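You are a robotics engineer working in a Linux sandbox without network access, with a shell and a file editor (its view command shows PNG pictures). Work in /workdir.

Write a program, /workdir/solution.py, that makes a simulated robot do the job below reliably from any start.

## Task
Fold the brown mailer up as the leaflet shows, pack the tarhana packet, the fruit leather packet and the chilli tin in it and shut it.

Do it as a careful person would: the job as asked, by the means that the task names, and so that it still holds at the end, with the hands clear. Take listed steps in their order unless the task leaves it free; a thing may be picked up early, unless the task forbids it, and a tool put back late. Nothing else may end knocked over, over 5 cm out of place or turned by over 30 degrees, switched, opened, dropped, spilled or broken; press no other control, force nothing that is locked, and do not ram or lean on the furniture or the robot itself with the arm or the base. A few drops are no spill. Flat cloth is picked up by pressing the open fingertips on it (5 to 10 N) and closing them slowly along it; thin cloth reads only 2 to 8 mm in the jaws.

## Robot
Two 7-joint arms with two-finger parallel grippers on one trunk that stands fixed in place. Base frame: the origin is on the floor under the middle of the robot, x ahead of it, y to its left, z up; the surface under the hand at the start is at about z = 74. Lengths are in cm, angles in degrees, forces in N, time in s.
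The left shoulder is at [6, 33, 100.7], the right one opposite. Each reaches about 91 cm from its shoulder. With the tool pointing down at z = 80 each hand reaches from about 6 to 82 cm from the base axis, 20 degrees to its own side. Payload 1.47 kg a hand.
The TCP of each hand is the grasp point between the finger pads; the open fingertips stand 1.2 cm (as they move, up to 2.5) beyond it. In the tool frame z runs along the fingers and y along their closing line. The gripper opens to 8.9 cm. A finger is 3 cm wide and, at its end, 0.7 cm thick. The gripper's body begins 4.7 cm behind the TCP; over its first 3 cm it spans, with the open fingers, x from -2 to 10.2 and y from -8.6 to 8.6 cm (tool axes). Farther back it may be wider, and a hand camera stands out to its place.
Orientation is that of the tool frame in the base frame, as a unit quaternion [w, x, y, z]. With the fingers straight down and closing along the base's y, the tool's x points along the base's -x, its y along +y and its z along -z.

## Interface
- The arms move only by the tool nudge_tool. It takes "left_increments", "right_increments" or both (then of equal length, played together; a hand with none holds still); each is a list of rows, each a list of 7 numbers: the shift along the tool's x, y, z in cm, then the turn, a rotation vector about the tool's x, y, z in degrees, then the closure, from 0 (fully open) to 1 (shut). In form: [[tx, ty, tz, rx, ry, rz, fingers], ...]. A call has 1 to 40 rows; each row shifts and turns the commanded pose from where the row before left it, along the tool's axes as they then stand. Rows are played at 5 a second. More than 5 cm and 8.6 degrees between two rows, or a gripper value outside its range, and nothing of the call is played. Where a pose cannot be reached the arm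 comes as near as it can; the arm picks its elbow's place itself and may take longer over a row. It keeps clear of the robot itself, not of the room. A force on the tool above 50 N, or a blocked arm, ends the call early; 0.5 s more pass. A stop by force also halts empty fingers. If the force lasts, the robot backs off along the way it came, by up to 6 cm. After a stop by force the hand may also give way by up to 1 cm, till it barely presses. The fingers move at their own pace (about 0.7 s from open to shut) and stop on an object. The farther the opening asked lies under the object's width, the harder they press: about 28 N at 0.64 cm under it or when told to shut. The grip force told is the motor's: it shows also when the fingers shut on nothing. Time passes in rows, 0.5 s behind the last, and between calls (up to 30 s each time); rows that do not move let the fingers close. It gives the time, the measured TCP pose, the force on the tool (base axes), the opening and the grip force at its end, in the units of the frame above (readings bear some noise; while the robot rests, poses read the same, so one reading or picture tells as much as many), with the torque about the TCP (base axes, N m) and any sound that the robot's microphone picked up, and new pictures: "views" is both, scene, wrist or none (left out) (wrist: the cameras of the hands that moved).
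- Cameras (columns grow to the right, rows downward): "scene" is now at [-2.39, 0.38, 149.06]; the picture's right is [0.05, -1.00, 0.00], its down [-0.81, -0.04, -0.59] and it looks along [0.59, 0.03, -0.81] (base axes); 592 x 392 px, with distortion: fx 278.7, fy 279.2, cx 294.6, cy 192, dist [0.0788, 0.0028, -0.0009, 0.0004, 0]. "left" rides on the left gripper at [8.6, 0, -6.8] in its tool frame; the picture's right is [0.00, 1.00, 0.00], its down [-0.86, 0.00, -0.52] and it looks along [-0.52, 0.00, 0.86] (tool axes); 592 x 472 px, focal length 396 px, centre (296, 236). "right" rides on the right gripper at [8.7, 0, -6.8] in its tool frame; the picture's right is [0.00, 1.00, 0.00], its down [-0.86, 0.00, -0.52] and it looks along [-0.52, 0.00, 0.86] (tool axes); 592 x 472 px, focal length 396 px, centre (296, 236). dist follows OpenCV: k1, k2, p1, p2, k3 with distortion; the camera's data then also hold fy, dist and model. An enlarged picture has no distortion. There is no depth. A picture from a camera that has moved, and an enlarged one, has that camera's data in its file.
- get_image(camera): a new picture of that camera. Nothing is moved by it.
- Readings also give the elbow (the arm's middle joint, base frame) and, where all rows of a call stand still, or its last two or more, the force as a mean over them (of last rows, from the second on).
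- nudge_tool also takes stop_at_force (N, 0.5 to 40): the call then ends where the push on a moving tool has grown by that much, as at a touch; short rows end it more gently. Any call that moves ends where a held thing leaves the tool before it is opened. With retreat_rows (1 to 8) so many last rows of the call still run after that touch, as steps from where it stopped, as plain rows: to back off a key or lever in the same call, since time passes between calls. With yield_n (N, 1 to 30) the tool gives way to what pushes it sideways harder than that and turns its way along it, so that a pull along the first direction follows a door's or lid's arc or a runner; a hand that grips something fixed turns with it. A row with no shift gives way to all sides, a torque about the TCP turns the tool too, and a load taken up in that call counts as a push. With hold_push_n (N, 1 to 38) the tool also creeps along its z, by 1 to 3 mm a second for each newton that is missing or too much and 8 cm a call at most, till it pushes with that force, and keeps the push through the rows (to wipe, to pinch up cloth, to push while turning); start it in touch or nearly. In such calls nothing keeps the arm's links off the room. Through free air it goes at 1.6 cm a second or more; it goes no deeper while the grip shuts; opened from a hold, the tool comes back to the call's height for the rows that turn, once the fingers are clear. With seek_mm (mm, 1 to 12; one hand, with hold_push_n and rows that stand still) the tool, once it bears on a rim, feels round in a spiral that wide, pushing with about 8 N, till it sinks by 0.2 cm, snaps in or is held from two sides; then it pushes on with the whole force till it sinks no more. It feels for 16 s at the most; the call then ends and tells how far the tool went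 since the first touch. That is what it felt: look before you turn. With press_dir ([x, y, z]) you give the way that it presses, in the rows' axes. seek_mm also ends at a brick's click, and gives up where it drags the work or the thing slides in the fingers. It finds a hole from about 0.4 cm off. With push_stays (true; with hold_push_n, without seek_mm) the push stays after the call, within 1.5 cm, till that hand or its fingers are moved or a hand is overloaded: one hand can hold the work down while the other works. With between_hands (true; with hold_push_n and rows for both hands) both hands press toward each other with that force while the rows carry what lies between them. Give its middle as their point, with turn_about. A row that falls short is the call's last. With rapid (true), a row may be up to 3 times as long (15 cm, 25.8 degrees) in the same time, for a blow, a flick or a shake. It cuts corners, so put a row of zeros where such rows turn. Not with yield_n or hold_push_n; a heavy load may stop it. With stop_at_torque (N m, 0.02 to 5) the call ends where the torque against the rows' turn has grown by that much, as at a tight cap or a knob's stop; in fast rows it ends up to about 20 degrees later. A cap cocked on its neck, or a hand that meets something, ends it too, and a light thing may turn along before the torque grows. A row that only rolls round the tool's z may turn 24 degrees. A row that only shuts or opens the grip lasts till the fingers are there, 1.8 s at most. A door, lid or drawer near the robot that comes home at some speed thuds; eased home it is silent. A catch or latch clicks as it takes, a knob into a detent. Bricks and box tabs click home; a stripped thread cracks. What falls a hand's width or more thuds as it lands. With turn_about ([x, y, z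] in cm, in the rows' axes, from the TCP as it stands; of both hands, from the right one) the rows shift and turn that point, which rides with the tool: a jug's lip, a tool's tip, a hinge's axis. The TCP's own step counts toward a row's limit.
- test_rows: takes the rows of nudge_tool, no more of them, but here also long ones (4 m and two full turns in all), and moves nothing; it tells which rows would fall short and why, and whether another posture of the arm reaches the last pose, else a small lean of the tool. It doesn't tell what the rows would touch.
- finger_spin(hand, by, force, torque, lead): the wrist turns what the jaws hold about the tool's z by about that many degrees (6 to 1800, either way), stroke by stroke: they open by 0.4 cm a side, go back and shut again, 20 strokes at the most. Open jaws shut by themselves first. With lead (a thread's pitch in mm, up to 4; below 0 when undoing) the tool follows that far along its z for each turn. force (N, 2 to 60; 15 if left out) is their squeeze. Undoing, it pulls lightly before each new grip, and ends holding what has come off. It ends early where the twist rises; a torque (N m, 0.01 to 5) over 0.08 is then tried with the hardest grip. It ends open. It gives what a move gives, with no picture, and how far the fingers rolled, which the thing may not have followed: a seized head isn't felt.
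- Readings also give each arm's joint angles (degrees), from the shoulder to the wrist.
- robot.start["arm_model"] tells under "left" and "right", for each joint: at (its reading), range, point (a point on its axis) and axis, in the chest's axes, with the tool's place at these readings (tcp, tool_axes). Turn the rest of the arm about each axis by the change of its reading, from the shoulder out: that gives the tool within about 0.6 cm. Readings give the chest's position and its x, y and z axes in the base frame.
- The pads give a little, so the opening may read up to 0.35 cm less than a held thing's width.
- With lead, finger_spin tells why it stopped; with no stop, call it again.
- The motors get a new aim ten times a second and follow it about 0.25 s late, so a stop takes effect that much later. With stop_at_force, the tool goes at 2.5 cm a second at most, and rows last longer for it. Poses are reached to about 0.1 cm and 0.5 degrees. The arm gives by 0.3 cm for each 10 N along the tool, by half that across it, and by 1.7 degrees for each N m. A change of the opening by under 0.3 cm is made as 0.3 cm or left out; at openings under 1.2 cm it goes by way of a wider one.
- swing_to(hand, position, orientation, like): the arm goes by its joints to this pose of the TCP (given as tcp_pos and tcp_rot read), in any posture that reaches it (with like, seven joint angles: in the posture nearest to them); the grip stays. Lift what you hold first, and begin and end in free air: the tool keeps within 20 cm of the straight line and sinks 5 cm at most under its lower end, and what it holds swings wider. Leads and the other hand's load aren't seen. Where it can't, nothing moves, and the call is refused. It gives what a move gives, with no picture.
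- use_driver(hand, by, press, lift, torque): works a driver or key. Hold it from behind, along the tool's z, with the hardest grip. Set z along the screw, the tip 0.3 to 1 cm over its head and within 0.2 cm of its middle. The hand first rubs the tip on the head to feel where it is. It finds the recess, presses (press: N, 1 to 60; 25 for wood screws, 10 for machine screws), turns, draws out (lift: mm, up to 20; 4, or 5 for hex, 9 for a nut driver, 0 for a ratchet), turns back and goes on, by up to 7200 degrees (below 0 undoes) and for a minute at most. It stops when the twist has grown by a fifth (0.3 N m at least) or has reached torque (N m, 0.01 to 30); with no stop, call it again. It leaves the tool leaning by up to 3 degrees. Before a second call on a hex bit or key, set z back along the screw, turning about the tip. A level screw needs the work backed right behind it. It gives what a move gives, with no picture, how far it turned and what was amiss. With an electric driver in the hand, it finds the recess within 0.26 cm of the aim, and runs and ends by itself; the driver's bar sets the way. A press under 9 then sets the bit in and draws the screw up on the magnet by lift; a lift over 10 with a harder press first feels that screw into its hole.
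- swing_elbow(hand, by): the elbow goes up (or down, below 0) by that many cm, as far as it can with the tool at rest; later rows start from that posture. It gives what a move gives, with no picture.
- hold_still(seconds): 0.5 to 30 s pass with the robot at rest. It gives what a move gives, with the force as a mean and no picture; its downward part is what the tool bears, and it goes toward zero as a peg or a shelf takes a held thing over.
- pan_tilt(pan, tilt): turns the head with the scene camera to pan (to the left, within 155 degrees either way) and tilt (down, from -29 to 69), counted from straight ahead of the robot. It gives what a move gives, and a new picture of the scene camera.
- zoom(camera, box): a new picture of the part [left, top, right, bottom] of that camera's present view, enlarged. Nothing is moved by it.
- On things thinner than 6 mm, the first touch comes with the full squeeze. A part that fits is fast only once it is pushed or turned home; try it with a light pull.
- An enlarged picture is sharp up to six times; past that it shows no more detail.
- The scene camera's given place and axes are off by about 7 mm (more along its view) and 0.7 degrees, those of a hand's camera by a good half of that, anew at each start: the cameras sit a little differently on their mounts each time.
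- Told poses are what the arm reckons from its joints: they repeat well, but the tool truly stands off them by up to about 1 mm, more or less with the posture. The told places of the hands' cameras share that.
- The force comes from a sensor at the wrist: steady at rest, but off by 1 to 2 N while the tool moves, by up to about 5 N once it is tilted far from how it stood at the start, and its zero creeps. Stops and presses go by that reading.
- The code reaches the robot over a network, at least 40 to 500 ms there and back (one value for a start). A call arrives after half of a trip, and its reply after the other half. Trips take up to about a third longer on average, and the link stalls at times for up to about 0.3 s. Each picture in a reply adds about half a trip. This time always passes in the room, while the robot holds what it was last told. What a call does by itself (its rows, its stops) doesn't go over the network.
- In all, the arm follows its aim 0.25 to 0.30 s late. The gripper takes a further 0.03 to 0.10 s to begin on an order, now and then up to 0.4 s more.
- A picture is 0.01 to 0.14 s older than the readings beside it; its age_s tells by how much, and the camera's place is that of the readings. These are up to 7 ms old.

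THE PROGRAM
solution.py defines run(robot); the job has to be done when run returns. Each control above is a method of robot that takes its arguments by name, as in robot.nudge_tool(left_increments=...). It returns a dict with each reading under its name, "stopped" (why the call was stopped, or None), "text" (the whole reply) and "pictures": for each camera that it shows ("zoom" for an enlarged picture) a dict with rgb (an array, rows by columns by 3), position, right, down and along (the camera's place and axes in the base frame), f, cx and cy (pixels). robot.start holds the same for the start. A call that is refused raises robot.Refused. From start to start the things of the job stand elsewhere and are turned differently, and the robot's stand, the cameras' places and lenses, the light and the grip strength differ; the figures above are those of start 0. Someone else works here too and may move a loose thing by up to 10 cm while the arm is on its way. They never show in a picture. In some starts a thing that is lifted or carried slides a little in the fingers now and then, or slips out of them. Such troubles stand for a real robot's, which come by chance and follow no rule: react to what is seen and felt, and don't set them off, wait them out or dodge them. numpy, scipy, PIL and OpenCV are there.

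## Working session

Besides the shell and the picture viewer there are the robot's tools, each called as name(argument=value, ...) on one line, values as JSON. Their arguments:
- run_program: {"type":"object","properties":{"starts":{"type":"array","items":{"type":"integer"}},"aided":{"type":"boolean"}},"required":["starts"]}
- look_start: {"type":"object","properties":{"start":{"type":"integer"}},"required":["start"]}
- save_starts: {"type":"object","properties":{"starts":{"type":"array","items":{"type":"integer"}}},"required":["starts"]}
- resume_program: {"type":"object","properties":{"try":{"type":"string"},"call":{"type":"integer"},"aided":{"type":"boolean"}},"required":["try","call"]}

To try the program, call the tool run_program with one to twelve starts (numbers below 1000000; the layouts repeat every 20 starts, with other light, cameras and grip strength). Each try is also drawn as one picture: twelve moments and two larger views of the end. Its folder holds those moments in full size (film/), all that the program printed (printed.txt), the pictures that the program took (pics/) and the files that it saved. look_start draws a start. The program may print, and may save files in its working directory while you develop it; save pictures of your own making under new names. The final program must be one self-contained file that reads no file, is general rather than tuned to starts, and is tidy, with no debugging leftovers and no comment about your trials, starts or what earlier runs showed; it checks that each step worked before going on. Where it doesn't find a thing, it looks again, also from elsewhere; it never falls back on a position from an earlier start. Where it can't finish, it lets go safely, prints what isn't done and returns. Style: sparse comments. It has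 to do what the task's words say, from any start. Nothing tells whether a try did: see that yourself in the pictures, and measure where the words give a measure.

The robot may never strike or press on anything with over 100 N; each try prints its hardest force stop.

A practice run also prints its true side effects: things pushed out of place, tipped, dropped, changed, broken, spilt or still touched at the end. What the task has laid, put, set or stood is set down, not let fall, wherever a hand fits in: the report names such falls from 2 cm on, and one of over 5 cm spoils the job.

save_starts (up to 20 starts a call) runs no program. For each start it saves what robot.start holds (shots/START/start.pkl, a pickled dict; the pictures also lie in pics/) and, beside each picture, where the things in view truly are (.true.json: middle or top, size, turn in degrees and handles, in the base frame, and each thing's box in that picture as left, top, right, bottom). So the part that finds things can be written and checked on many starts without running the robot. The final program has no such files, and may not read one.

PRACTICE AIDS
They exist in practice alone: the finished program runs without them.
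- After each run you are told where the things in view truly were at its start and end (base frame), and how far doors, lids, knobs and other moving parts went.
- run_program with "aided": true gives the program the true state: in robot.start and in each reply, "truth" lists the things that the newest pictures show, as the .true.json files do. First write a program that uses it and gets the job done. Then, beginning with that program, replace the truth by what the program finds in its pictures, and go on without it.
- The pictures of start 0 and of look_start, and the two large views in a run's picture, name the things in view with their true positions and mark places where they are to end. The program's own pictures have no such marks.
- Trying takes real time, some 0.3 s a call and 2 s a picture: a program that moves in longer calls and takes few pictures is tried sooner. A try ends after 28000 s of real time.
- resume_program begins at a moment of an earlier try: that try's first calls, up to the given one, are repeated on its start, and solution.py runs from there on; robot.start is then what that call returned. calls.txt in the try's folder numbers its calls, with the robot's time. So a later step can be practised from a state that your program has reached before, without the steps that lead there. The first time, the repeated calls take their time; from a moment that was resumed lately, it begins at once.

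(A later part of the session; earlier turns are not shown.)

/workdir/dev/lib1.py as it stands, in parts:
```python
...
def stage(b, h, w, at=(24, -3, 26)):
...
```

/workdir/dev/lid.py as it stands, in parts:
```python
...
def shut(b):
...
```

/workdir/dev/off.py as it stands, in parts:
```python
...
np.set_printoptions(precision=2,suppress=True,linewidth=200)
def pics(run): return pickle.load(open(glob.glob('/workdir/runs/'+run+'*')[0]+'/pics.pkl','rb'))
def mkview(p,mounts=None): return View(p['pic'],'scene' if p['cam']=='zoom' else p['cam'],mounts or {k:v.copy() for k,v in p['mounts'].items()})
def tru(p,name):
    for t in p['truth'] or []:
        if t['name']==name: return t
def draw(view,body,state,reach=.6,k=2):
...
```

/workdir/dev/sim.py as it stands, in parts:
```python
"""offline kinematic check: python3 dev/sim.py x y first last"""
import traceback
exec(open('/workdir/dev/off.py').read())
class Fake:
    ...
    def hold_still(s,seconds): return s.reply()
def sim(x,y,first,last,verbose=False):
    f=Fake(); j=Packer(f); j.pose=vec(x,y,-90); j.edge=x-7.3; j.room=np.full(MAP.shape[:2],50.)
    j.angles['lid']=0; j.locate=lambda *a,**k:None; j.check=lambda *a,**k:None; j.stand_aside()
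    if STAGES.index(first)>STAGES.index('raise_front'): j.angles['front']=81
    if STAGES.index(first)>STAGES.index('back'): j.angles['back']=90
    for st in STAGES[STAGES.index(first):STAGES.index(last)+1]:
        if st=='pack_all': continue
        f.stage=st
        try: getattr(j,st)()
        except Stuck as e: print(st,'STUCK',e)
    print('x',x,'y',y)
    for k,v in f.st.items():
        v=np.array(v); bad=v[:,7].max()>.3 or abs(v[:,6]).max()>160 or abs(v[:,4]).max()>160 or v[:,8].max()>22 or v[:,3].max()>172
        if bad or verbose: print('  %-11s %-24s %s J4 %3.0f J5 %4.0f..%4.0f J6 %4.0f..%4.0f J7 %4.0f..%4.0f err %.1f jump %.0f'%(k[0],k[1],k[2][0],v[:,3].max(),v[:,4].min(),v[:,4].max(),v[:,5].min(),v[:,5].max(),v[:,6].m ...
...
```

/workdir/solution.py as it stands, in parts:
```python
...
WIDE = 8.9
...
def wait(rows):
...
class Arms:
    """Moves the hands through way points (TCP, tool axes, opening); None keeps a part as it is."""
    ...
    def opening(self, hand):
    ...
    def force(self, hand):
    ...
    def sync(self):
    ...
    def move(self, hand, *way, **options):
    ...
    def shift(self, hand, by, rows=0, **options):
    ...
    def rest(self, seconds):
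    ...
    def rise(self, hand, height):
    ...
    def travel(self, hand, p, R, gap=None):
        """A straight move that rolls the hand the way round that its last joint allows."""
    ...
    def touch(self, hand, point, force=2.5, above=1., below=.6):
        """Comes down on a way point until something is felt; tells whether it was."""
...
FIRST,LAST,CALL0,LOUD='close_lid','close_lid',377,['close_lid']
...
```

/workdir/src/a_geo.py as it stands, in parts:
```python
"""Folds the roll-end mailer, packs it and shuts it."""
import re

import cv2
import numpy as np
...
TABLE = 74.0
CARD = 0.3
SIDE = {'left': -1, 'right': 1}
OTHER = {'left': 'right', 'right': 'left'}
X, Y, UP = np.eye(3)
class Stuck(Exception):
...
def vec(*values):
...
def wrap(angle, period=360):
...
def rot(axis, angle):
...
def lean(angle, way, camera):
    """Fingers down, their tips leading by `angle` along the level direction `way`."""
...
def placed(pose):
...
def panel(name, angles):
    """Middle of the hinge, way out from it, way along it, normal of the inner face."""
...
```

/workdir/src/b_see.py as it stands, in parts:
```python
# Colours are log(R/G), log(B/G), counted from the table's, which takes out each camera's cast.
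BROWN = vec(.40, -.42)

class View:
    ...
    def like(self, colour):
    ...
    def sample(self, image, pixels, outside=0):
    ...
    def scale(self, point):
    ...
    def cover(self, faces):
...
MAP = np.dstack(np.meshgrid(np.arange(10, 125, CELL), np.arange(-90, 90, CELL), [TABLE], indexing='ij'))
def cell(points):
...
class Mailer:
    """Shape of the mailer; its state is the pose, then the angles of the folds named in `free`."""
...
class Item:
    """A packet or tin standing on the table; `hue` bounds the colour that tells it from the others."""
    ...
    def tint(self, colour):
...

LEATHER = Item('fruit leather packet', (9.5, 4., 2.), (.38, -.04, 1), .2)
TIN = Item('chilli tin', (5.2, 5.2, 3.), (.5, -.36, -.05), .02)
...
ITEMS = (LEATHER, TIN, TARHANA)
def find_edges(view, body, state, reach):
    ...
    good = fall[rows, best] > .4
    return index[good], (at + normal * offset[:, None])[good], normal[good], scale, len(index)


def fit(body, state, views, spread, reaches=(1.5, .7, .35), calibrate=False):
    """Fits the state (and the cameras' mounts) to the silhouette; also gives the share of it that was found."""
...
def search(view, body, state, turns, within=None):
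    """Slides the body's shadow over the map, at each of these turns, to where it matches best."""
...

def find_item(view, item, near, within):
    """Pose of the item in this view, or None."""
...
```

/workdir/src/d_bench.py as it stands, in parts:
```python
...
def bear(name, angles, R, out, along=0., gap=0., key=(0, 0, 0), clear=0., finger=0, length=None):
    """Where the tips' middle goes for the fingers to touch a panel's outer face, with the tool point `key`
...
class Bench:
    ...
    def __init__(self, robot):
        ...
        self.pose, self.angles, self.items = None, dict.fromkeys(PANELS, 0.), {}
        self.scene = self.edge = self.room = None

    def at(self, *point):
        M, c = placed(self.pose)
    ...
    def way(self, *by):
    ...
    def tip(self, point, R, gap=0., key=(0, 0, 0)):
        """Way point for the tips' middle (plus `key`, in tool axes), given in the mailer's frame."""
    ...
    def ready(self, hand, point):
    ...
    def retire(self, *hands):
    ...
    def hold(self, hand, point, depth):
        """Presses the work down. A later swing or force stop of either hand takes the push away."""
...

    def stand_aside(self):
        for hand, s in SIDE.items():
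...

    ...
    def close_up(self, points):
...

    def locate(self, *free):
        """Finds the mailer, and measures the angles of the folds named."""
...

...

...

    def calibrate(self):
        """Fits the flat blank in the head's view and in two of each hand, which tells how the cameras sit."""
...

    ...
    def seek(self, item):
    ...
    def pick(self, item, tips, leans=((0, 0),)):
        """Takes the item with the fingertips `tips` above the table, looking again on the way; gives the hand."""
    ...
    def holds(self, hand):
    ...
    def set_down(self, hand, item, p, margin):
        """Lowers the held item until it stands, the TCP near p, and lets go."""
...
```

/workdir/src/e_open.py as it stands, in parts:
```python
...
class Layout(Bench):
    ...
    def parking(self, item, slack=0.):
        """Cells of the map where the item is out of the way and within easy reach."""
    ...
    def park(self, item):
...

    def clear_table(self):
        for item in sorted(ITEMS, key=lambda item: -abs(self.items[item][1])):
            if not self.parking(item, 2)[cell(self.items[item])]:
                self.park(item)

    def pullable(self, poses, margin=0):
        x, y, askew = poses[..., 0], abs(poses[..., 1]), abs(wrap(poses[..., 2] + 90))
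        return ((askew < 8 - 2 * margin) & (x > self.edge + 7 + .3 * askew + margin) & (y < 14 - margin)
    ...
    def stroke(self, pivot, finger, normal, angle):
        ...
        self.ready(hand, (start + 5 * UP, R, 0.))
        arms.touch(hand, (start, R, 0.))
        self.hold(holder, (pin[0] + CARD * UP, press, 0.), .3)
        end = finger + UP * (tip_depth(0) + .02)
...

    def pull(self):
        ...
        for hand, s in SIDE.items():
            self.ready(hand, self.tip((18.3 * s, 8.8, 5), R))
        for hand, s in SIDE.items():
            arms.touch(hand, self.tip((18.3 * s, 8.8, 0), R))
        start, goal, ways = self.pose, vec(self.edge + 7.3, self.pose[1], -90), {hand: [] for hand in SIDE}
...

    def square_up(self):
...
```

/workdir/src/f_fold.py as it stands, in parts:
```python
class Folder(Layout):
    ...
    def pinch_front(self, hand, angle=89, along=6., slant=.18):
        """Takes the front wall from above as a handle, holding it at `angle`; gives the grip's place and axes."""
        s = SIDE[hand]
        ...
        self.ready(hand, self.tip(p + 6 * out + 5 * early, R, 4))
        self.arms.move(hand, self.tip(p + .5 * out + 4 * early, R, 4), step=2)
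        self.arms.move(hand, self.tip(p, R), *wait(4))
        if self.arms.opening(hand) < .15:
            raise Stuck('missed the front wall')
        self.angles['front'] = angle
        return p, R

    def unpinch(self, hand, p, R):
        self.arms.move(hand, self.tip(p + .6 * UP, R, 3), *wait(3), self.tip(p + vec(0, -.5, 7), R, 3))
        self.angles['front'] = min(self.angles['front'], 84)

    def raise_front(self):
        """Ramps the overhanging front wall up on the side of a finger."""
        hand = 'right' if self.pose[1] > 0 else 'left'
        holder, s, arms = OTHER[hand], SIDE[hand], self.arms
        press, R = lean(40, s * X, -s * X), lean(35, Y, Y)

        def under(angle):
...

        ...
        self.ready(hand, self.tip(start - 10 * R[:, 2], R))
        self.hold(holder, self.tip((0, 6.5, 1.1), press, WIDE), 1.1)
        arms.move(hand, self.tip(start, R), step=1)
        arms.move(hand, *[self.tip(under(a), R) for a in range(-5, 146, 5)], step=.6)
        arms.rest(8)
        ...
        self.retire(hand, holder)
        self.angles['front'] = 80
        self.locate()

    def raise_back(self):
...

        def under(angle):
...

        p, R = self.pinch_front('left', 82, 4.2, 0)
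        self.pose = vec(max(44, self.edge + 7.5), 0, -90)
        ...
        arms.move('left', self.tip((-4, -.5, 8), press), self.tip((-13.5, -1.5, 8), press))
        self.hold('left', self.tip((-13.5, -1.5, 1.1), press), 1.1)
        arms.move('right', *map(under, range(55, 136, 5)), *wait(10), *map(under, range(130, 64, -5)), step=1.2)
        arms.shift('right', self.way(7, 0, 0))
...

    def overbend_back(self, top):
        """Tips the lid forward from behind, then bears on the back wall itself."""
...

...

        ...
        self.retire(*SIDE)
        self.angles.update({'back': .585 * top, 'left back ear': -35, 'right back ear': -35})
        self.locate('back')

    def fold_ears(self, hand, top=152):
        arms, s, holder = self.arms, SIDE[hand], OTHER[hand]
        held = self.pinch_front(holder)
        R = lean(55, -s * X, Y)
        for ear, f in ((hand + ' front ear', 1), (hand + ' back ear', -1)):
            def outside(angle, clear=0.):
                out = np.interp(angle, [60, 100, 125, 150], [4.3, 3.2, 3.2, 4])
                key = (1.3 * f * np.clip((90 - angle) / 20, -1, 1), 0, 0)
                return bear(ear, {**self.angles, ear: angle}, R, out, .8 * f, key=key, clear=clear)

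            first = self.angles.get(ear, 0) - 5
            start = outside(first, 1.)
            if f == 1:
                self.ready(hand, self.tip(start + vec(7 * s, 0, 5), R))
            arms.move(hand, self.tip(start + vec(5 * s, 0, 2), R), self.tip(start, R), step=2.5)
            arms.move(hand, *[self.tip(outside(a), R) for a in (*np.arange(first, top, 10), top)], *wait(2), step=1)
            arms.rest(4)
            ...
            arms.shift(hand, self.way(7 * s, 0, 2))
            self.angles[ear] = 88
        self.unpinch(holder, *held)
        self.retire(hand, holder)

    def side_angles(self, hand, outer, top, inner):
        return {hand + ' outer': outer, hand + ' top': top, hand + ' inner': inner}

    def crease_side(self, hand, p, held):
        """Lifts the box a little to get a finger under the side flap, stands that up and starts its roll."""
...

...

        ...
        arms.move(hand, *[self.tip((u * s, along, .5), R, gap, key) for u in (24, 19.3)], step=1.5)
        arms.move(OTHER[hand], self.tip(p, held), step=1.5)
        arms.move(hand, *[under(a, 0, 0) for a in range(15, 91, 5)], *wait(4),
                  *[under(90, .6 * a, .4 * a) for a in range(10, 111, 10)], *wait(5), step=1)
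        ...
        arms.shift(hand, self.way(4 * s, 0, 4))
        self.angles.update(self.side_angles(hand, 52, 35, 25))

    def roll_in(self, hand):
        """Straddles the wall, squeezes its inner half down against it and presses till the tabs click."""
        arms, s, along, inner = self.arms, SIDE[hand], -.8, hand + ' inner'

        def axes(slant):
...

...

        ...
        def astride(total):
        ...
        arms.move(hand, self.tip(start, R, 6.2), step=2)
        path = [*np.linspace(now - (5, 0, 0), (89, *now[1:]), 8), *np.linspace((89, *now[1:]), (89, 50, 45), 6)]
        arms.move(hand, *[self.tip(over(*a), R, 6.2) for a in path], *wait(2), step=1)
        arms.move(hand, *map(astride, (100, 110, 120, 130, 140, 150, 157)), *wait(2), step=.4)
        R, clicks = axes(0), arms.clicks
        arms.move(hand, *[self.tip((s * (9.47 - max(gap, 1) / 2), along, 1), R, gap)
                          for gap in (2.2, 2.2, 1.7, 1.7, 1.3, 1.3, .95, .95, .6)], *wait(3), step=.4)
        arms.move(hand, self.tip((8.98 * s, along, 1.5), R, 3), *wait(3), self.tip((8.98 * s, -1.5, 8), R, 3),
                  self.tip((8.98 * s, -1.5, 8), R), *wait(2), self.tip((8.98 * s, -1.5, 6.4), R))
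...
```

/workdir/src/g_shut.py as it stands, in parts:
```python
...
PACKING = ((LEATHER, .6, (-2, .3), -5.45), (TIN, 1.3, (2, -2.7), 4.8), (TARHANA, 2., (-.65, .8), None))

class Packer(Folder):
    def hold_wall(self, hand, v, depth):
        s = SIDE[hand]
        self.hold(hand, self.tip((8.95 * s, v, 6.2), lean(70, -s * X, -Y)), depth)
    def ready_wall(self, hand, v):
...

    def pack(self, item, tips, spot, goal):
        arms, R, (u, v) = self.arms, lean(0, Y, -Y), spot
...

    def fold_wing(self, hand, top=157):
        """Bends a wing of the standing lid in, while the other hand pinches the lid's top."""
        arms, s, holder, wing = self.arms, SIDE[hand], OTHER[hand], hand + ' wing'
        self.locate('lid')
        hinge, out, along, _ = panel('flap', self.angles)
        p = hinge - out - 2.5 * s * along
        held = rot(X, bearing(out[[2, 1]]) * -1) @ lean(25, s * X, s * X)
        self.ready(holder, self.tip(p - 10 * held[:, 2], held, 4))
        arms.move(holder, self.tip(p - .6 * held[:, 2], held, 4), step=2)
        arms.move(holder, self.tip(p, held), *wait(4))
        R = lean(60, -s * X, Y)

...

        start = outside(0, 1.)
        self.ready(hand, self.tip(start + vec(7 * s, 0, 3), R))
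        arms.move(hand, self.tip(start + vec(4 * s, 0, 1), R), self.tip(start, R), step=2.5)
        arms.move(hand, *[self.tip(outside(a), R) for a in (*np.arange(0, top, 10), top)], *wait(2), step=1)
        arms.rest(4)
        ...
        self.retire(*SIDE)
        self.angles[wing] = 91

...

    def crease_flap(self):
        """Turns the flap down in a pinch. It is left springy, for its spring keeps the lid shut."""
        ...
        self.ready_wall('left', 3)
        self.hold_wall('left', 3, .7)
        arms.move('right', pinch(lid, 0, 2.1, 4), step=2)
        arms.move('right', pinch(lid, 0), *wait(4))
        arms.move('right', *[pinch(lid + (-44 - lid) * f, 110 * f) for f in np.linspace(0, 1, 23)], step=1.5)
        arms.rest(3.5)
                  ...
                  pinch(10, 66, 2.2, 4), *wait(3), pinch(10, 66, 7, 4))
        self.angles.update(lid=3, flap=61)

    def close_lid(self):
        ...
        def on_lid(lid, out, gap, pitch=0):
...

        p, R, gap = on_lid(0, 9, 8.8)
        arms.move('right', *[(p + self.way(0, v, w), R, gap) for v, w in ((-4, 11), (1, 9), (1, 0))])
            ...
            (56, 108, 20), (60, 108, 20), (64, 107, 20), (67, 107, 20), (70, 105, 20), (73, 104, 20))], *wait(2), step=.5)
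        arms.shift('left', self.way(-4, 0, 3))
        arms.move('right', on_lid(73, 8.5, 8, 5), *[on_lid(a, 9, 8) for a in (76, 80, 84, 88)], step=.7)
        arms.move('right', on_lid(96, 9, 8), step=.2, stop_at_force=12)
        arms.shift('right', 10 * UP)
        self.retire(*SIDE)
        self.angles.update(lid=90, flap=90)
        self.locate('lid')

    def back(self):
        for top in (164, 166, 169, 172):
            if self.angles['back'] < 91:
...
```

```bash
cd /workdir && cp -r src src_bak1 && python3 - <<'E'
def sub(p,*pairs):
    s=open(p).read()
    for a,b in pairs:
        if isinstance(a,tuple):
            i=s.index(a[0]); j=s.index(a[1],i) if a[1] else len(s); s=s[:i]+b+s[j:]
        else:
            assert a in s,(p,a); s=s.replace(a,b)
    open(p,'w').write(s)
open('dev/ed.py','w').write('''def sub(p,*pairs):
    p='/workdir/'+p; s=open(p).read()
    for a,b in pairs:
        if isinstance(a,tuple):
            i=s.index(a[0]); j=s.index(a[1],i) if a[1] else len(s); s=s[:i]+b+s[j:]
        else:
            assert a in s,(p,a); s=s.replace(a,b)
    open(p,'w').write(s)
''')
sub('src/b_see.py',
("    return index[good], (at + normal * offset[:, None])[good], normal[good], scale, len(index)",
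 "    unhidden = (view.sample(view.table | view.brown, beyond[index])[:, 1] > .5) | good\n    return index[good], (at + normal * offset[:, None])[good], normal[good], scale, max(unhidden.sum(), .5 * len(index))"),
("def find_item(view",'''def judge(views, pose, options):
    """Of these sets of fold angles, the one whose silhouette fits best; the first one wins a near tie."""
    def wrong(angles):
        faces = Mailer(angles).faces(pose)
        return sum(np.where(view.cover(faces), view.table, view.brown).sum() / view.scale(placed(pose)[1]) ** 2
                   for view in views) - 2 * (angles is options[0])

    return min(options, key=wrong)


def find_item(view'''),
("LEATHER = Item(",'''class Packed:
    """The top of an item that lies in the mailer."""
    extent = 16

    def __init__(self, item):
        self.item = item

    def faces(self, state):
        return [self.item.faces(state)[1] + CARD * UP]

    def evidence(self, view):
        own = view.like(TIN_LID) < .12 if self.item.round else self.item.tint(view.colour)
        return np.select([own, view.like(BROWN) < .2], [1., -.5], 0.)


LEATHER = Item('''),
("BROWN = vec(.40, -.42)","BROWN, TIN_LID = vec(.40, -.42), vec(.24, -.2)"))

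sub('src/d_bench.py',
(("    def locate(self","    def calibrate"),'''    def side_view(self, hand):
        s = SIDE[hand]
        self.ready(hand, self.tip((20 * s, 2, 22), lean(20, -s * X, Y), WIDE))
        self.arms.rest(.5)
        return self.view(hand)

    def locate(self, *options, free=(), side=None):
        """Finds the mailer, tells which of the options (sets of fold angles) it shows and measures the free ones."""
        options = [{**self.angles, **option} for option in options or [{}]]
        beside = [self.side_view(side)] if side else []
        pose, angles, glances = self.pose, options[0], self.glances()
        while True:
            if pose is not None:
                view = self.close_up(np.vstack([face for option in options for face in Mailer(option).faces(pose)]))
                angles = judge([view] + beside, pose, options)
                state, share = fit(Mailer(angles, free), [*pose, *(angles[name] for name in free)], [view],
                                   [2, 2, 5] + [15] * len(free), (2.5, 1.2, .6, .35))
                if share > .6:
                    break
            view = next(glances, None)
            if view is None:
                raise Stuck('cannot find the mailer')
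            pose = search(view, Mailer(angles), vec(55, 0, 0) if pose is None else pose, range(-180, 180, 5))
            pose = search(view, Mailer(angles), pose, range(-4, 5, 2))
        self.pose = state[:3]
        self.angles = {**judge([view] + beside, self.pose, options), **dict(zip(free, state[3:]))}

    def moved(self):
        """Whether bare table shows where the mailer should be."""
        view = self.view('scene')
        inside = cv2.erode(view.cover(Mailer(self.angles).faces(self.pose)), np.ones((5, 5))) > 0
        return view.table[inside].mean() > .025

    def confirm(self):
        if self.moved():
            raise Stuck('the mailer is no longer where it was')

'''),
("    def stand_aside(self):",'''    def let_go(self):
        """Loosens the fingers and draws both hands back the way they point."""
        arms = self.arms
        arms.sync()
        for hand in sorted(SIDE, key=lambda hand: -arms.opening(hand)):
            p, R = arms.aim[hand]
            if p[2] < TABLE + 21:
                gap = min(arms.opening(hand) + 2, WIDE) if arms.opening(hand) > .15 else 0
                arms.move(hand, (p - .3 * R[:, 2], R, gap), *wait(3))
                arms.move(hand, (p - 8 * R[:, 2] + UP, R, gap), step=.5, stop_at_force=15)
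            arms.rise(hand, 24)
        if self.pose is not None:
            self.retire(*SIDE)

    def stand_aside(self):'''))

sub('src/e_open.py',
("""        arms.touch(hand, (start, R, 0.))
""","""        self.confirm()
        arms.touch(hand, (start, R, 0.))
"""),
("""            self.ready(hand, self.tip((18.3 * s, 8.8, 5), R))
""","""            self.ready(hand, self.tip((18.3 * s, 8.8, 5), R))
        self.confirm()
"""),
("""    def clear_table(self):
        for item in sorted(ITEMS, key=lambda item: -abs(self.items[item][1])):
            if not self.parking(item, 2)[cell(self.items[item])]:
                self.park(item)
""","""    def clear_table(self):
        self.locate()
        for item in sorted(ITEMS, key=lambda item: -abs(self.items[item][1])):
            self.seek(item)
            if not self.parking(item, 2)[cell(self.items[item])]:
                self.park(item)
"""))

sub('src/f_fold.py',
("""        self.arms.move(hand, self.tip(p + .5 * out + 4 * early, R, 4), step=2)
""","""        self.confirm()
        self.arms.move(hand, self.tip(p + .5 * out + 4 * early, R, 4), step=2)
"""),
("""        if self.arms.opening(hand) < .15:
            raise Stuck('missed the front wall')
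        self.angles['front'] = angle
        return p, R
""","""        self.check_pinch(hand)
        self.pose = vec(np.clip(self.edge + 8.5, 44, max(56, self.edge + 7.5)), 0, -90)
        self.arms.move(hand, self.tip(p + .1 * UP, R), self.tip(p, R), step=1.5, turn=2)
        return p, R

    def check_pinch(self, hand):
        if self.arms.opening(hand) < .15:
            raise Stuck('the card is not between the fingers')
"""),
('''"""Takes the front wall from above as a handle, holding it at `angle`; gives the grip's place and axes."""''',
 '''"""Takes the front wall as a handle, at `angle`, and draws the mailer to the middle; gives the grip's pose."""'''),
("\n        self.angles['front'] = min(self.angles['front'], 84)",""),
("""        hand = 'right' if self.pose[1] > 0 else 'left'
        holder""","""        self.locate({'front': 0}, {'front': 81})
        if self.angles['front']:
            return
        self.square_up()
        hand = 'right' if self.pose[1] > 0 else 'left'
        holder"""),
("""        self.hold(holder, self.tip((0, 6.5, 1.1), press, WIDE), 1.1)
        arms.move(hand, self.tip(start, R), step=1)
""","""        self.confirm()
        self.hold(holder, self.tip((0, 6.5, 1.1), press, WIDE), 1.1)
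        arms.move(hand, self.tip(start, R), step=1)
"""),
("""        self.angles['front'] = 80
        self.locate()
""","""        self.locate({'front': 81}, {'front': 0})
        if not self.angles['front']:
            raise Stuck('the front wall still lies flat')
"""),
(("        p, R = self.pinch_front('left', 82","    def overbend_back"),'''        self.measure_back()
        start = self.angles['back']
        if start < 55:
            p, R = self.pinch_front('left', 82, 4.2, 0)
            if start < 20:
                self.ready('right', self.tip((22, 18.5, 6), low, gap, key))
                arms.move('left', self.tip(p + max(0, 8.5 - .8 * start) * UP, R), step=2)
                arms.move('right', self.tip((16, 18.5, .6), low, gap, key), self.tip((11, 18.5, .6), low, gap, key),
                          self.tip((10.3, 18.3, 3), flat, gap, key), step=1.5)
                self.check_pinch('left')
                arms.move('left', self.tip(p, R), step=2)
            else:
                q, S, _ = under(start - 7)
                self.ready('right', (q + self.way(9, 0, 2), S, gap))
                arms.move('right', (q + self.way(4, 0, 0), S, gap), (q, S, gap), step=1.5)
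            self.unpinch('left', p, R)
            arms.move('left', self.tip((-2, -.5, 9), press), self.tip((-2, -.5, 3), press))
            arms.move('left', self.tip((-2, -.5, .1), press), step=.4)
            arms.move('right', *map(under, np.arange(max(20, start), 101, 5)), *wait(4),
                      *map(under, range(95, 54, -5)), step=1.2)
            arms.move('left', self.tip((-4, -.5, 8), press), self.tip((-13.5, -1.5, 8), press))
            self.hold('left', self.tip((-13.5, -1.5, 1.1), press), 1.1)
            arms.move('right', *map(under, range(55, 136, 5)), *wait(10), *map(under, range(130, 64, -5)), step=1.2)
            arms.shift('right', self.way(7, 0, 0))
            arms.move('left', self.tip((-14, -1.5, 4), press))
            self.retire(*SIDE)
            self.angles['back'] = 72
            self.measure_back()
        if self.angles['back'] < 55:
            raise Stuck('the back wall did not come up')

    def measure_back(self):
        self.locate({}, *({'back': angle} for angle in range(0, 106, 5)), free=['back'])

    def set_back(self):
        """The side walls roll over the ears only if the back wall rests at least square."""
        self.measure_back()
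        for top in (164, 166, 169, 172):
            if self.angles['back'] < 91:
                self.overbend_back(top)
        if self.angles['back'] < 87:
            raise Stuck('the back wall does not stay up')

'''),
("""        self.hold('left', self.tip((-13.5, -1.5, 1.1), press), 1.1)
        arms.move('right', (p, R, 0)""","""        self.confirm()
        self.hold('left', self.tip((-13.5, -1.5, 1.1), press), 1.1)
        arms.move('right', (p, R, 0)"""),
("""        self.angles.update({'back': .585 * top, 'left back ear': -35, 'right back ear': -35})
        self.locate('back')
""","""        self.angles.update({'back': 94, 'left back ear': -35, 'right back ear': -35})
        self.measure_back()
"""),
(("    def fold_ears(self","            def outside"),'''    def fold_ears(self, hand, top=152):
        arms, s, holder = self.arms, SIDE[hand], OTHER[hand]
        front, back, R = hand + ' front ear', hand + ' back ear', lean(55, -s * X, -Y)
        self.locate(free=['back'])
        held = self.pinch_front(holder)
        ears = [(ear, f) for ear, f in ((front, 1), (back, -1)) if self.angles[ear] < 70]
        for ear, f in ears:
'''),
("return bear(ear, {**self.angles, ear: angle}, R,","return bear(ear, {**self.angles, 'front': 89, ear: angle}, R,"),
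("self.angles.get(ear, 0) - 5","self.angles[ear] - 5"),
("            if f == 1:\n","            if ear == ears[0][0]:\n"),
("""            self.angles[ear] = 88
        self.unpinch(holder, *held)
        self.retire(hand, holder)
""","""        self.unpinch(holder, *held)
        self.retire(hand, holder)
        self.locate(*({front: a, back: b} for a in (88, 0) for b in (88, -35, 0)), side=hand)
        if min(self.angles[front], self.angles[back]) < 70:
            raise Stuck('an ear on the %s still stands out' % hand)
"""),
("""        arms.move(OTHER[hand], self.tip(p, held), step=1.5)
""","""        self.check_pinch(OTHER[hand])
        arms.move(OTHER[hand], self.tip(p, held), step=1.5)
"""),
("self.side_angles(hand, 52, 35, 25)","self.side_angles(hand, 49, 46, 2)"),
("    def roll_in(self, hand):","    def roll_in(self, hand, along):"),
("arms, s, along, inner = self.arms, SIDE[hand], -.8, hand + ' inner'","arms, s, inner = self.arms, SIDE[hand], hand + ' inner'"),
("np.linspace((89, *now[1:]), (89, 50, 45), 6)]","np.linspace((89, *now[1:]), (89, 52, 45), 6)]"),
("        R, clicks = axes(0), arms.clicks\n","        R = axes(0)\n"),
(("        arms.move(hand, self.tip((8.98 * s, along, 1.5), R, 3)",None),'''        arms.move(hand, self.tip((8.98 * s, along, 1.5), R, 3), *wait(3), self.tip((8.98 * s, along, 8), R, 3))

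    def seat(self, hand, along):
        """Presses on the rolled wall, so that its tabs click into the slots."""
        u, R = 8.98 * SIDE[hand], lean(0, Y, -Y)
        self.arms.move(hand, self.tip((u, along, 8), R), *wait(2), self.tip((u, along, 6.4), R))
        self.arms.move(hand, self.tip((u, along, 4.5), R), step=.2, stop_at_force=18)
        self.arms.move(hand, self.tip((u, along, 9), R))

    def fold_side(self, hand):
        stages = [self.side_angles(hand, *angles) for angles in ((90, 90, 90), (40, 52, 46), (49, 46, 2), (0, 0, 0))]
        self.locate({}, *stages)
        held, clicks = self.pinch_front(OTHER[hand]), self.arms.clicks
        if self.angles[hand + ' outer'] < 20:
            self.crease_side(hand, *held)
        if self.angles[hand + ' outer'] < 80:
            self.roll_in(hand, (-.8, 1.5, -2)[self.failures % 3])
        else:
            self.ready(hand, self.tip((8.98 * SIDE[hand], 0, 9), lean(0, Y, -Y)))
        for along in (-1.5, 3, -3.2):
            if self.arms.clicks - clicks < 2:
                self.seat(hand, along)
        self.unpinch(OTHER[hand], *held)
        self.retire(*SIDE)
        self.locate(*stages)
        if self.angles[hand + ' outer'] < 80 or (self.arms.clicks == clicks and not self.failures):
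            raise Stuck('the tabs of the %s wall did not click in' % hand)
'''),
('"""Straddles the wall, squeezes its inner half down against it and presses till the tabs click."""','"""Straddles the wall and squeezes its inner half down against it."""'))
sub('src/d_bench.py',("        self.scene = self.edge = self.room = None\n","        self.scene = self.edge = self.room = None\n        self.failures = 0\n"))

sub('src/g_shut.py',
(("    def pack(self","    def fold_wing"),'''    def find_packed(self, item):
        """Place (u, v) and turn of the item if it is seen in the mailer."""
        view, body = self.close_up(np.array([self.at(u, v, w) for u in (-10, 10) for v, w in ((-7, 0), (7, 6))])), Packed(item)
        local = (MAP - self.at(0, 0, 0)) @ rot(UP, self.pose[2])
        within = (abs(local[..., 0]) < 8) & (abs(local[..., 1]) < 5)
        state = search(view, body, self.pose + (0, 0, 90), [0] if item.round else range(-90, 90, 5), within)
        if body.evidence(view)[view.cover(body.faces(state)) > 0].mean() > .2:
            return vec(*local[cell(state)][:2], wrap(state[2] - self.pose[2] - 90, 180))

    def pack(self, item, tips, spot, goal):
        arms, R, (u, v) = self.arms, lean(0, Y, -Y), spot
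        self.locate()
        self.seek(item)
        hand = self.pick(item, tips)
        if hand is None:
            self.park(item)
            return self.pack(item, tips, spot, goal)
        s, gap = SIDE[hand], arms.gap[hand]
        arms.shift(hand, 3 * UP)
        arms.travel(hand, *self.tip((20 * s, v, tips + 4), R, gap))
        if self.moved():
            self.locate()
        arms.move(hand, *[self.tip((a, v, tips + 7.2), R, gap) for a in (17 * s, u)])
        if not self.holds(hand):
            raise Stuck('the %s slipped out of the fingers' % item.name)
        arms.move(hand, self.tip((u, v, tips + 1.5), R, gap))
        self.set_down(hand, item, self.tip((u, v, tips + CARD), R, gap)[0], .4)
        arms.move(hand, self.tip((u, v, 8), R, item.width + .4), step=1.5)
        if goal:
            d, w = np.sign(goal), item.height - .4
            behind = u - d * (item.width / 2 + 1.4)
            self.ready_wall(OTHER[hand], -1)
            arms.move(hand, self.tip((behind, v, 6), R), *wait(3), self.tip((behind, v, w), R))
            self.hold_wall(OTHER[hand], -1, .5)
            end = goal - d * (item.width / 2 + .8)
            arms.move(hand, self.tip((end, v, w), R), step=.6)
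            arms.shift(OTHER[hand], 3 * UP)
            arms.move(hand, self.tip((end - .5 * d, v, w), R), self.tip((end - .5 * d, v, 8), R))
        arms.move(hand, self.tip((u, -1, 11), R), self.tip((20 * s, -2, 16), R), step=4)
        self.retire(*SIDE)
        self.locate()
        if self.find_packed(item) is None:
            raise Stuck('the %s is not in the mailer' % item.name)
        del self.items[item]

'''),
("""        self.locate('lid')
        hinge, out, along, _ = panel('flap'""","""        self.locate(free=['lid'])
        hinge, out, along, _ = panel('flap'"""),
("""        arms.move(holder, self.tip(p - .6 * held[:, 2], held, 4), step=2)
        arms.move(holder, self.tip(p, held), *wait(4))
""","""        self.confirm()
        arms.move(holder, self.tip(p - .6 * held[:, 2], held, 4), step=2)
        arms.move(holder, self.tip(p, held), *wait(4))
        self.check_pinch(holder)
"""),
("start = outside(0, 1.)","first = self.angles[wing]\n        start = outside(first, 1.)"),
("(*np.arange(0, top, 10), top)","(*np.arange(first, top, 10), top)"),
(("        self.angles[wing] = 91","    def crease_flap"),'''        self.locate(*({wing: angle} for angle in (90, 70, 55, 30, 0)))
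        if self.angles[wing] < 80:
            raise Stuck('the %s still stands out' % wing)

'''),
("""        self.locate('lid')

        def pinch""","""        self.locate({'flap': 0}, {'flap': 58}, free=['lid'])
        if self.angles['flap']:
            return

        def pinch"""),
("""        self.hold_wall('left', 3, .7)
        arms.move('right', pinch(lid, 0, 2.1, 4), step=2)
        arms.move('right', pinch(lid, 0), *wait(4))
""","""        self.confirm()
        self.hold_wall('left', 3, .7)
        arms.move('right', pinch(lid, 0, 2.1, 4), step=2)
        arms.move('right', pinch(lid, 0), *wait(4))
        self.check_pinch('right')
"""),
("""        self.angles.update(lid=3, flap=61)
""","""        arms.shift('left', self.way(-4, 0, 3))
        self.retire(*SIDE)
        self.locate({'flap': 58}, {'flap': 0}, free=['lid'])
        if not self.angles['flap']:
            raise Stuck('the flap still stands straight')

    def measure_lid(self):
        states = [(90, 90), (82, 98), (74, 100)] + [(lid, 58) for lid in range(-5, 66, 5)]
        self.locate({}, *({'lid': lid, 'flap': flap} for lid, flap in states), side='right')
"""),
(("        p, R, gap = on_lid(0, 9, 8.8)",None),'''        if self.failures:
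            self.measure_lid()
        lid = self.angles['lid']
        if lid > 85:
            return
        tilt = [on_lid(a, 9 + .026 * a, 8.8, -.3 * a) for a in np.linspace(min(lid - 4, 45), 50, 11)]
        p, R, gap = tilt[0]
        self.ready('right', (p + self.way(0, 1, 10), R, gap))
        self.ready_wall('left', 3)
        self.confirm()
        self.hold_wall('left', 3, .7)
        if lid < 70:
            arms.move('right', (p + self.way(0, 1, 0), R, gap))
            arms.move('right', *tilt, *wait(2), step=1)
            arms.move('right', *[astride(*a) for a in TUCK[:-1]], *wait(2), step=.5)
            if arms.force('right')[2] > 12:
                raise Stuck('the flap has caught on the front wall')
            arms.move('right', astride(*TUCK[-1]), *wait(2), on_lid(76, 7.5, 8, 12), step=.5)
        arms.move('right', on_lid(max(80, lid - 8), 8.5, 8, 5), on_lid(84, 9, 8), on_lid(87, 9, 8), step=.7)
        arms.move('right', on_lid(96, 9, 8), step=.2, stop_at_force=12)
        arms.rest(8)
        arms.shift('right', 10 * UP)
        arms.shift('left', self.way(-4, 0, 3))
        self.retire(*SIDE)
        self.angles.update(lid=90, flap=90)
        self.measure_lid()
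        if self.angles['lid'] < 85:
            raise Stuck('the lid has come open again')

    def steps(self):
        return [
            ('look over the table', self.survey),
            ('make room', self.clear_table),
            ('fold up the front wall', self.raise_front),
            ('fold up the back wall', self.raise_back),
            ('set the back wall square', self.set_back),
            *(('fold in the %s ears' % hand, partial(self.fold_ears, hand)) for hand in ('left', 'right')),
            *(('roll in the %s wall' % hand, partial(self.fold_side, hand)) for hand in ('right', 'left')),
            *(('pack the ' + entry[0].name, partial(self.pack, *entry)) for entry in PACKING),
            *(('fold the %s wing' % hand, partial(self.fold_wing, hand)) for hand in ('right', 'left')),
            ('fold the flap', self.crease_flap),
            ('shut the lid', self.close_lid),
        ]

    def attempt(self, step, tries=4):
        """Runs a step; after a failure it lets go and starts that step afresh. Tells whether it worked."""
        for self.failures in range(tries):
            try:
                step()
                return True
            except (Stuck, self.robot.Refused) as trouble:
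                print('Trouble:', trouble)
            try:
                self.let_go()
            except (Stuck, self.robot.Refused) as trouble:
                print('Trouble while letting go:', trouble)
        return False


def run(robot):
    job = Packer(robot)
    steps = job.steps()
    for done, (_, step) in enumerate(steps):
        if not job.attempt(step):
            print('Not done:', ', '.join(words for words, _ in steps[done:]))
            return
    print('The mailer is folded, packed and shut.')
'''),
("""

class Packer(Folder):""","""# lid's angle, flap's angle and the hand's pitch, as the flap is squeezed in behind the front wall
TUCK = ((50, 30, -15), (50, 45, -9), (50, 55, -4), (50, 65, 2), (51, 75, 8), (52, 85, 13), (53, 95, 17), (54, 104, 20),
        (56, 109, 20), (60, 110, 20), (64, 109, 20), (67, 108, 20), (70, 106, 20), (73, 104, 20))


class Packer(Folder):"""))
sub('src/a_geo.py',("import re\n","import re\nfrom functools import partial\n"))
E
cat > dev/shim.py <<'E'


import pickle, traceback, builtins
np.set_printoptions(precision=1, suppress=True, linewidth=200)
NAMES = {'front wall': 'front', 'back wall': 'back', 'lid': 'lid', 'tuck flap': 'flap'}
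for h_ in SIDE:
    NAMES.update({h_ + ' front ear': h_ + ' front ear', h_ + ' back ear': h_ + ' back ear', h_ + ' outer wall': h_ + ' outer',
                  h_ + ' wall top': h_ + ' top', h_ + ' inner wall': h_ + ' inner', h_ + ' lid wing': h_ + ' wing'})
def short(n): return {'front': 'F', 'back': 'B', 'lid': 'lid', 'flap': 'flap'}.get(n) or ''.join(w[0] for w in n.split())
class Spy:
    def __init__(s, robot):
        s.r, s.start, s.n, s.T, s.fresh, s.pics, s.job, s.log = robot, robot.start, 0, {}, [], [], None, open('log.txt', 'w')
        s.clock, s.Refused, s.stage, s.quiet = 0, robot.Refused, 'start', False
    def say(s, *a, loud=False):
        t = '[%d %.0fs] ' % (s.n, s.clock) + ' '.join(map(str, a)); builtins.print(t, file=s.log, flush=True)
        if loud: builtins.print(t[:170])
    def __getattr__(s, name):
        def call(**kw):
            s.n += 1
            try: r = getattr(s.r, name)(**kw)
            except Exception as e: s.say('REFUSED', name, str(e)[:300]); raise
            s.clock = r.get('clock', s.clock)
            if r.get('truth') and r.get('pictures'):
                s.fresh = [t['name'] for t in r['truth']]; s.T.update({t['name']: t for t in r['truth']})
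            fn = '/'.join([f.name for f in traceback.extract_stack()[-9:-1] if f.name not in ('move', 'play', 'shift', 'run', 'w', '<module>', 'attempt', 'spied', 'main')][-3:])
            for k, p in r.get('pictures', {}).items():
                q = dict(p); q['rgb'] = cv2.imencode('.jpg', p['rgb'][..., ::-1], [1, 97, cv2.IMWRITE_JPEG_SAMPLING_FACTOR, cv2.IMWRITE_JPEG_SAMPLING_FACTOR_444])[1].tobytes()
                s.pics.append(dict(n=s.n, cam=k, pic=q, truth=r.get('truth'), pose=s.job.pose, angles=dict(s.job.angles), mounts=dict(s.job.mounts), stage=s.stage, fn=fn, edge=s.job.edge))
            if r.get('heard'): s.say('heard', r['heard'], fn)
            if r.get('stopped') and 'as much as was asked' not in r['stopped']: s.say('STOP', fn, r['stopped'][:110])
            for l in r.get('text', '').split('\n'):
                if l and l.split(':')[0] not in r and not l.startswith(('truth', 'pic', 'stopped')): s.say('LINE', fn, l[:200])
            if name == 'nudge_tool':
                for h in SIDE:
                    if h + '_increments' in kw:
                        e = vec(*r[h + '_tcp_pos']) - s.job.arms.aim[h][0]; F = vec(*r[h + '_ft_force']); j = r[h + '_joint angles']
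                        odd = not r['stopped'] and np.linalg.norm(e) > .5 + np.linalg.norm(F) / 18
                        s.say('   ', fn, h[0], 'e', e, 'F', F, 'o', r[h + '_opening'], r[h + '_gripper_force'], np.round(j).astype(int), 'OFF' if odd else '')
            return r
        return call
    def truth(s, all=False):
        m = s.T.get('brown mailer'); j = s.job
        if j.pose is None: return 'no pose'
        o = 'pose %s (B%.0f lid%.0f)' % (j.pose, j.angles['back'], j.angles['lid'])
        if not m: return o + ' ' + ' '.join('%s=%.0f' % (short(k), a) for k, a in j.angles.items() if a and k not in ('back', 'lid'))
        o += ' err %s' % wrap(j.pose - vec(*m['centre'][:2], m['yaw']))
        for n, k in NAMES.items():
            t = s.T.get('brown mailer ' + n)
            if t and 'brown mailer ' + n in s.fresh and (abs(t['now'] - j.angles[k]) > 2.5 or k in ('back', 'lid') and t['now'] > 5): o += ' %s=%.0f/%.0f' % (short(k), t['now'], j.angles[k])
        return o
    def local(s, item):
        t, m = s.T.get(item.name), s.T.get('brown mailer')
        if t and m: return np.r_[(vec(*t['centre']) - vec(*m['centre'][:2], TABLE)) @ rot(UP, m['yaw']), wrap(t['yaw'] - m['yaw'] - 90, 180), t.get('tilt', 0)]
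def watch(name):
    f = getattr(Packer, name)
    def w(self, *a, **k):
        r = f(self, *a, **k); spy = self.robot
        if name == 'locate': spy.say('locate', spy.truth())
        elif name == 'moved': spy.say('moved', r, spy.truth())
        elif name == 'pick':
            t = spy.T.get(a[0].name); spy.say('pick', a[0].name, r, self.items[a[0]], t and (t['centre'], t['yaw']))
        elif name == 'seek':
            t = spy.T.get(a[0].name); spy.say('seek', a[0].name, self.items[a[0]], t and (t['centre'], t['yaw']))
        elif name == 'find_packed': spy.say('packed', a[0].name, r, spy.local(a[0]))
        else: spy.say(name, [getattr(x, 'name', x) for x in a if not isinstance(x, np.ndarray)], r)
        return r
    setattr(Packer, name, w)
for n_ in ('locate', 'moved', 'pick', 'stroke', 'pull', 'seek', 'calibrate', 'find_packed'): watch(n_)
PEEKS = globals().get('PEEKS', {})
_play = Arms.play
def play(self, ways, *a, **k):
    r = _play(self, ways, *a, **k); spy = self.robot
    names = [f.name for f in traceback.extract_stack()[-4:-1] if f.name not in ('move', 'shift')]
    if PEEK and names[-1] in PEEK and spy.T:
        hand = list(ways)[0]; T = {}
        for c in PEEK[names[-1]].replace('h', hand).split():
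            spy.get_image(camera=c); T.update({n: spy.T[n] for n in spy.fresh})
        o = ' '.join('%s=%.0f' % (short(k), T['brown mailer ' + n]['now']) for n, k in NAMES.items() if 'brown mailer ' + n in T and (k in ('back', 'lid', 'flap') or 'wing' in k))
        p, R = self.pose(hand)
        if names[-1] in ('pack', 'park'): o = ' '.join('%s %s t%s' % (i.name[:5], (vec(*T[i.name]['centre']) - p) @ R, T[i.name].get('tilt')) for i in ITEMS if i.name in T and np.linalg.norm(vec(*T[i.name]['centre']) - p) < 7)
        spy.say('peek', names[-1], hand[0], o, 'M', spy.T['brown mailer']['centre'], spy.T['brown mailer']['yaw'])
    return r
Arms.play = play
_attempt, _run = Packer.attempt, run
def attempt(self, step, tries=4):
    spy = self.robot; spy.job = self; spy.stage = stage = getattr(step, '__name__', None) or step.func.__name__ + ' ' + str(getattr(step.args[0], 'name', step.args[0]))
    def spied():
        try: step()
        except Exception as e:
            spy.say('FAILED', stage, repr(e)[:90], '/'.join('%s:%d' % (f.name, f.lineno) for f in traceback.extract_tb(e.__traceback__)[2:] if f.name not in ('w', 'play')), loud=True); raise
    ok = _attempt(self, spied, tries); spy.say('==', stage, ok, spy.truth())
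    return ok and not (LAST and stage.startswith(LAST))
Packer.attempt = attempt
def print(*a): pass
def run(robot):
    spy = Spy(robot)
    try: _run(spy)
    finally: pickle.dump(spy.pics, open('pics.pkl', 'wb')); spy.say('END', spy.stage, loud=True)
E
cat > build.py <<'E'
"""build.py [dev [LAST]] ; env PEEK="fn:cams,fn:cams" (cams: scene h left right). No args -> final solution.py"""
import sys,glob,py_compile,os
src=''.join(open(f).read() for f in sorted(glob.glob('/workdir/src/[a-g]_*.py')))
if len(sys.argv)>1:
    peek=dict(p.split(':') for p in os.environ.get('PEEK','').split(',') if p)
    src+='\nLAST,PEEK=%r,%r\n'%((sys.argv[2:]+[None])[0],peek)+open('/workdir/dev/shim.py').read()
open('/workdir/solution.py','w').write(src); py_compile.compile('/workdir/solution.py',doraise=True)
E
python3 - <<'E'
exec(open('/workdir/dev/ed.py').read())
sub('dev/off.py',("def pics(run): return pickle.load(open(glob.glob('/workdir/runs/'+run+'*')[0]+'/pics.pkl','rb'))","""def pics(run):
    P=pickle.load(open(glob.glob('/workdir/runs/'+run+'*')[0]+'/pics.pkl','rb'))
    for p in P:
        if isinstance(p['pic']['rgb'],bytes): p['pic']['rgb']=cv2.imdecode(np.frombuffer(p['pic']['rgb'],np.uint8),1)[...,::-1].copy()
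    return P"""))
sub('dev/shim.py',("PEEK[names[-1]].replace('h', hand).split()","[hand if c == 'h' else c for c in PEEK[names[-1]].split()]"))
sub('dev/sim.py',(("def sim(x","    print('x',x"),'''def sim(x,y,first,last,verbose=False):
    f=Fake(); j=Packer(f); j.pose=vec(x,y,-90); j.edge=x-7.3; j.room=np.full(MAP.shape[:2],50.)
    def locate(*o,free=(),side=None):
        if side: j.side_view(side)
        if o: j.angles.update(o[0])
    j.locate=locate; j.moved=lambda:False; j.view=lambda c:None; j.stand_aside()
    for words,st in j.steps()[int(first):int(last)+1]:
        if 'pack' in words: continue
        f.stage=words
        try: st()
        except Stuck as e: print(words,'STUCK',e)
'''))
E
python3 build.py dev && python3 dev/sim.py 44,55.5 0.1 2 15 | cut -c1-130; python3 -m pyflakes solution.py 2>/dev/null | head
```

```text
x 44.0 y 0.1
  fold up the front wall raise_front.ready        r J4 173 J5  -23..  17 J6   16..  77 J7  -36..  99 err 0.0 jump 10
  roll in the right wall roll_in.ready            r J4 142 J5   14..  53 J6   46..  77 J7 -168.. 151 err 0.0 jump 6
  roll in the right wall roll_in                  r J4 146 J5   -4..  21 J6   26..  43 J7 -171..-144 err 0.0 jump 4
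  roll in the right wall fold_side.retire         r J4 131 J5   -1..   1 J6   49..  68 J7 -165..-150 err 0.0 jump 7
  roll in the left wall pinch_front.ready        r J4 144 J5   -1..  17 J6   34..  68 J7 -165.. 115 err 0.0 jump 6
  roll in the left wall roll_in.ready            l J4 142 J5   14..  53 J6   46..  77 J7 -168.. 151 err 0.0 jump 6
  roll in the left wall roll_in                  l J4 146 J5   -4..  21 J6   26..  43 J7 -171..-144 err 0.0 jump 4
  roll in the left wall fold_side.retire         l J4 131 J5   -1..   1 J6   49..  68 J7 -165..-150 err 0.0 jump 7
  fold the right wing fold_wing.ready          l J4 135 J5   -1..  30 J6   56..  68 J7 -165.. -83 err 0.0 jump 5
  fold the flap crease_flap.retire       r J4 175 J5 -137..-104 J6   36..  69 J7   49..  60 err 0.0 jump 9
  shut the lid close_lid.ready          r J4 175 J5 -137..   1 J6   36..  69 J7  -71..  49 err 0.0 jump 4
x 55.5 y 0.1
  roll in the right wall roll_in.ready            r J4 121 J5   13..  51 J6   49..  75 J7 -170.. 153 err 0.0 jump 5
  roll in the right wall roll_in                  r J4 124 J5   -1..  17 J6   34..  49 J7 -171..-152 err 0.0 jump 3
  roll in the right wall fold_side.retire         r J4 113 J5   -0..   0 J6   54..  68 J7 -169..-155 err 0.0 jump 5
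  roll in the left wall pinch_front.ready        r J4 125 J5   -0..  12 J6   39..  68 J7 -169.. 112 err 0.0 jump 5
  roll in the left wall roll_in.ready            l J4 121 J5   13..  51 J6   49..  75 J7 -170.. 153 err 0.0 jump 5
  roll in the left wall roll_in                  l J4 124 J5   -1..  17 J6   34..  49 J7 -171..-152 err 0.0 jump 3
  roll in the left wall fold_side.retire         l J4 113 J5   -0..   0 J6   54..  68 J7 -169..-155 err 0.0 jump 5
  fold the right wing fold_wing.ready          l J4 117 J5   -0..  28 J6   60..  68 J7 -169.. -83 err 0.0 jump 4
```

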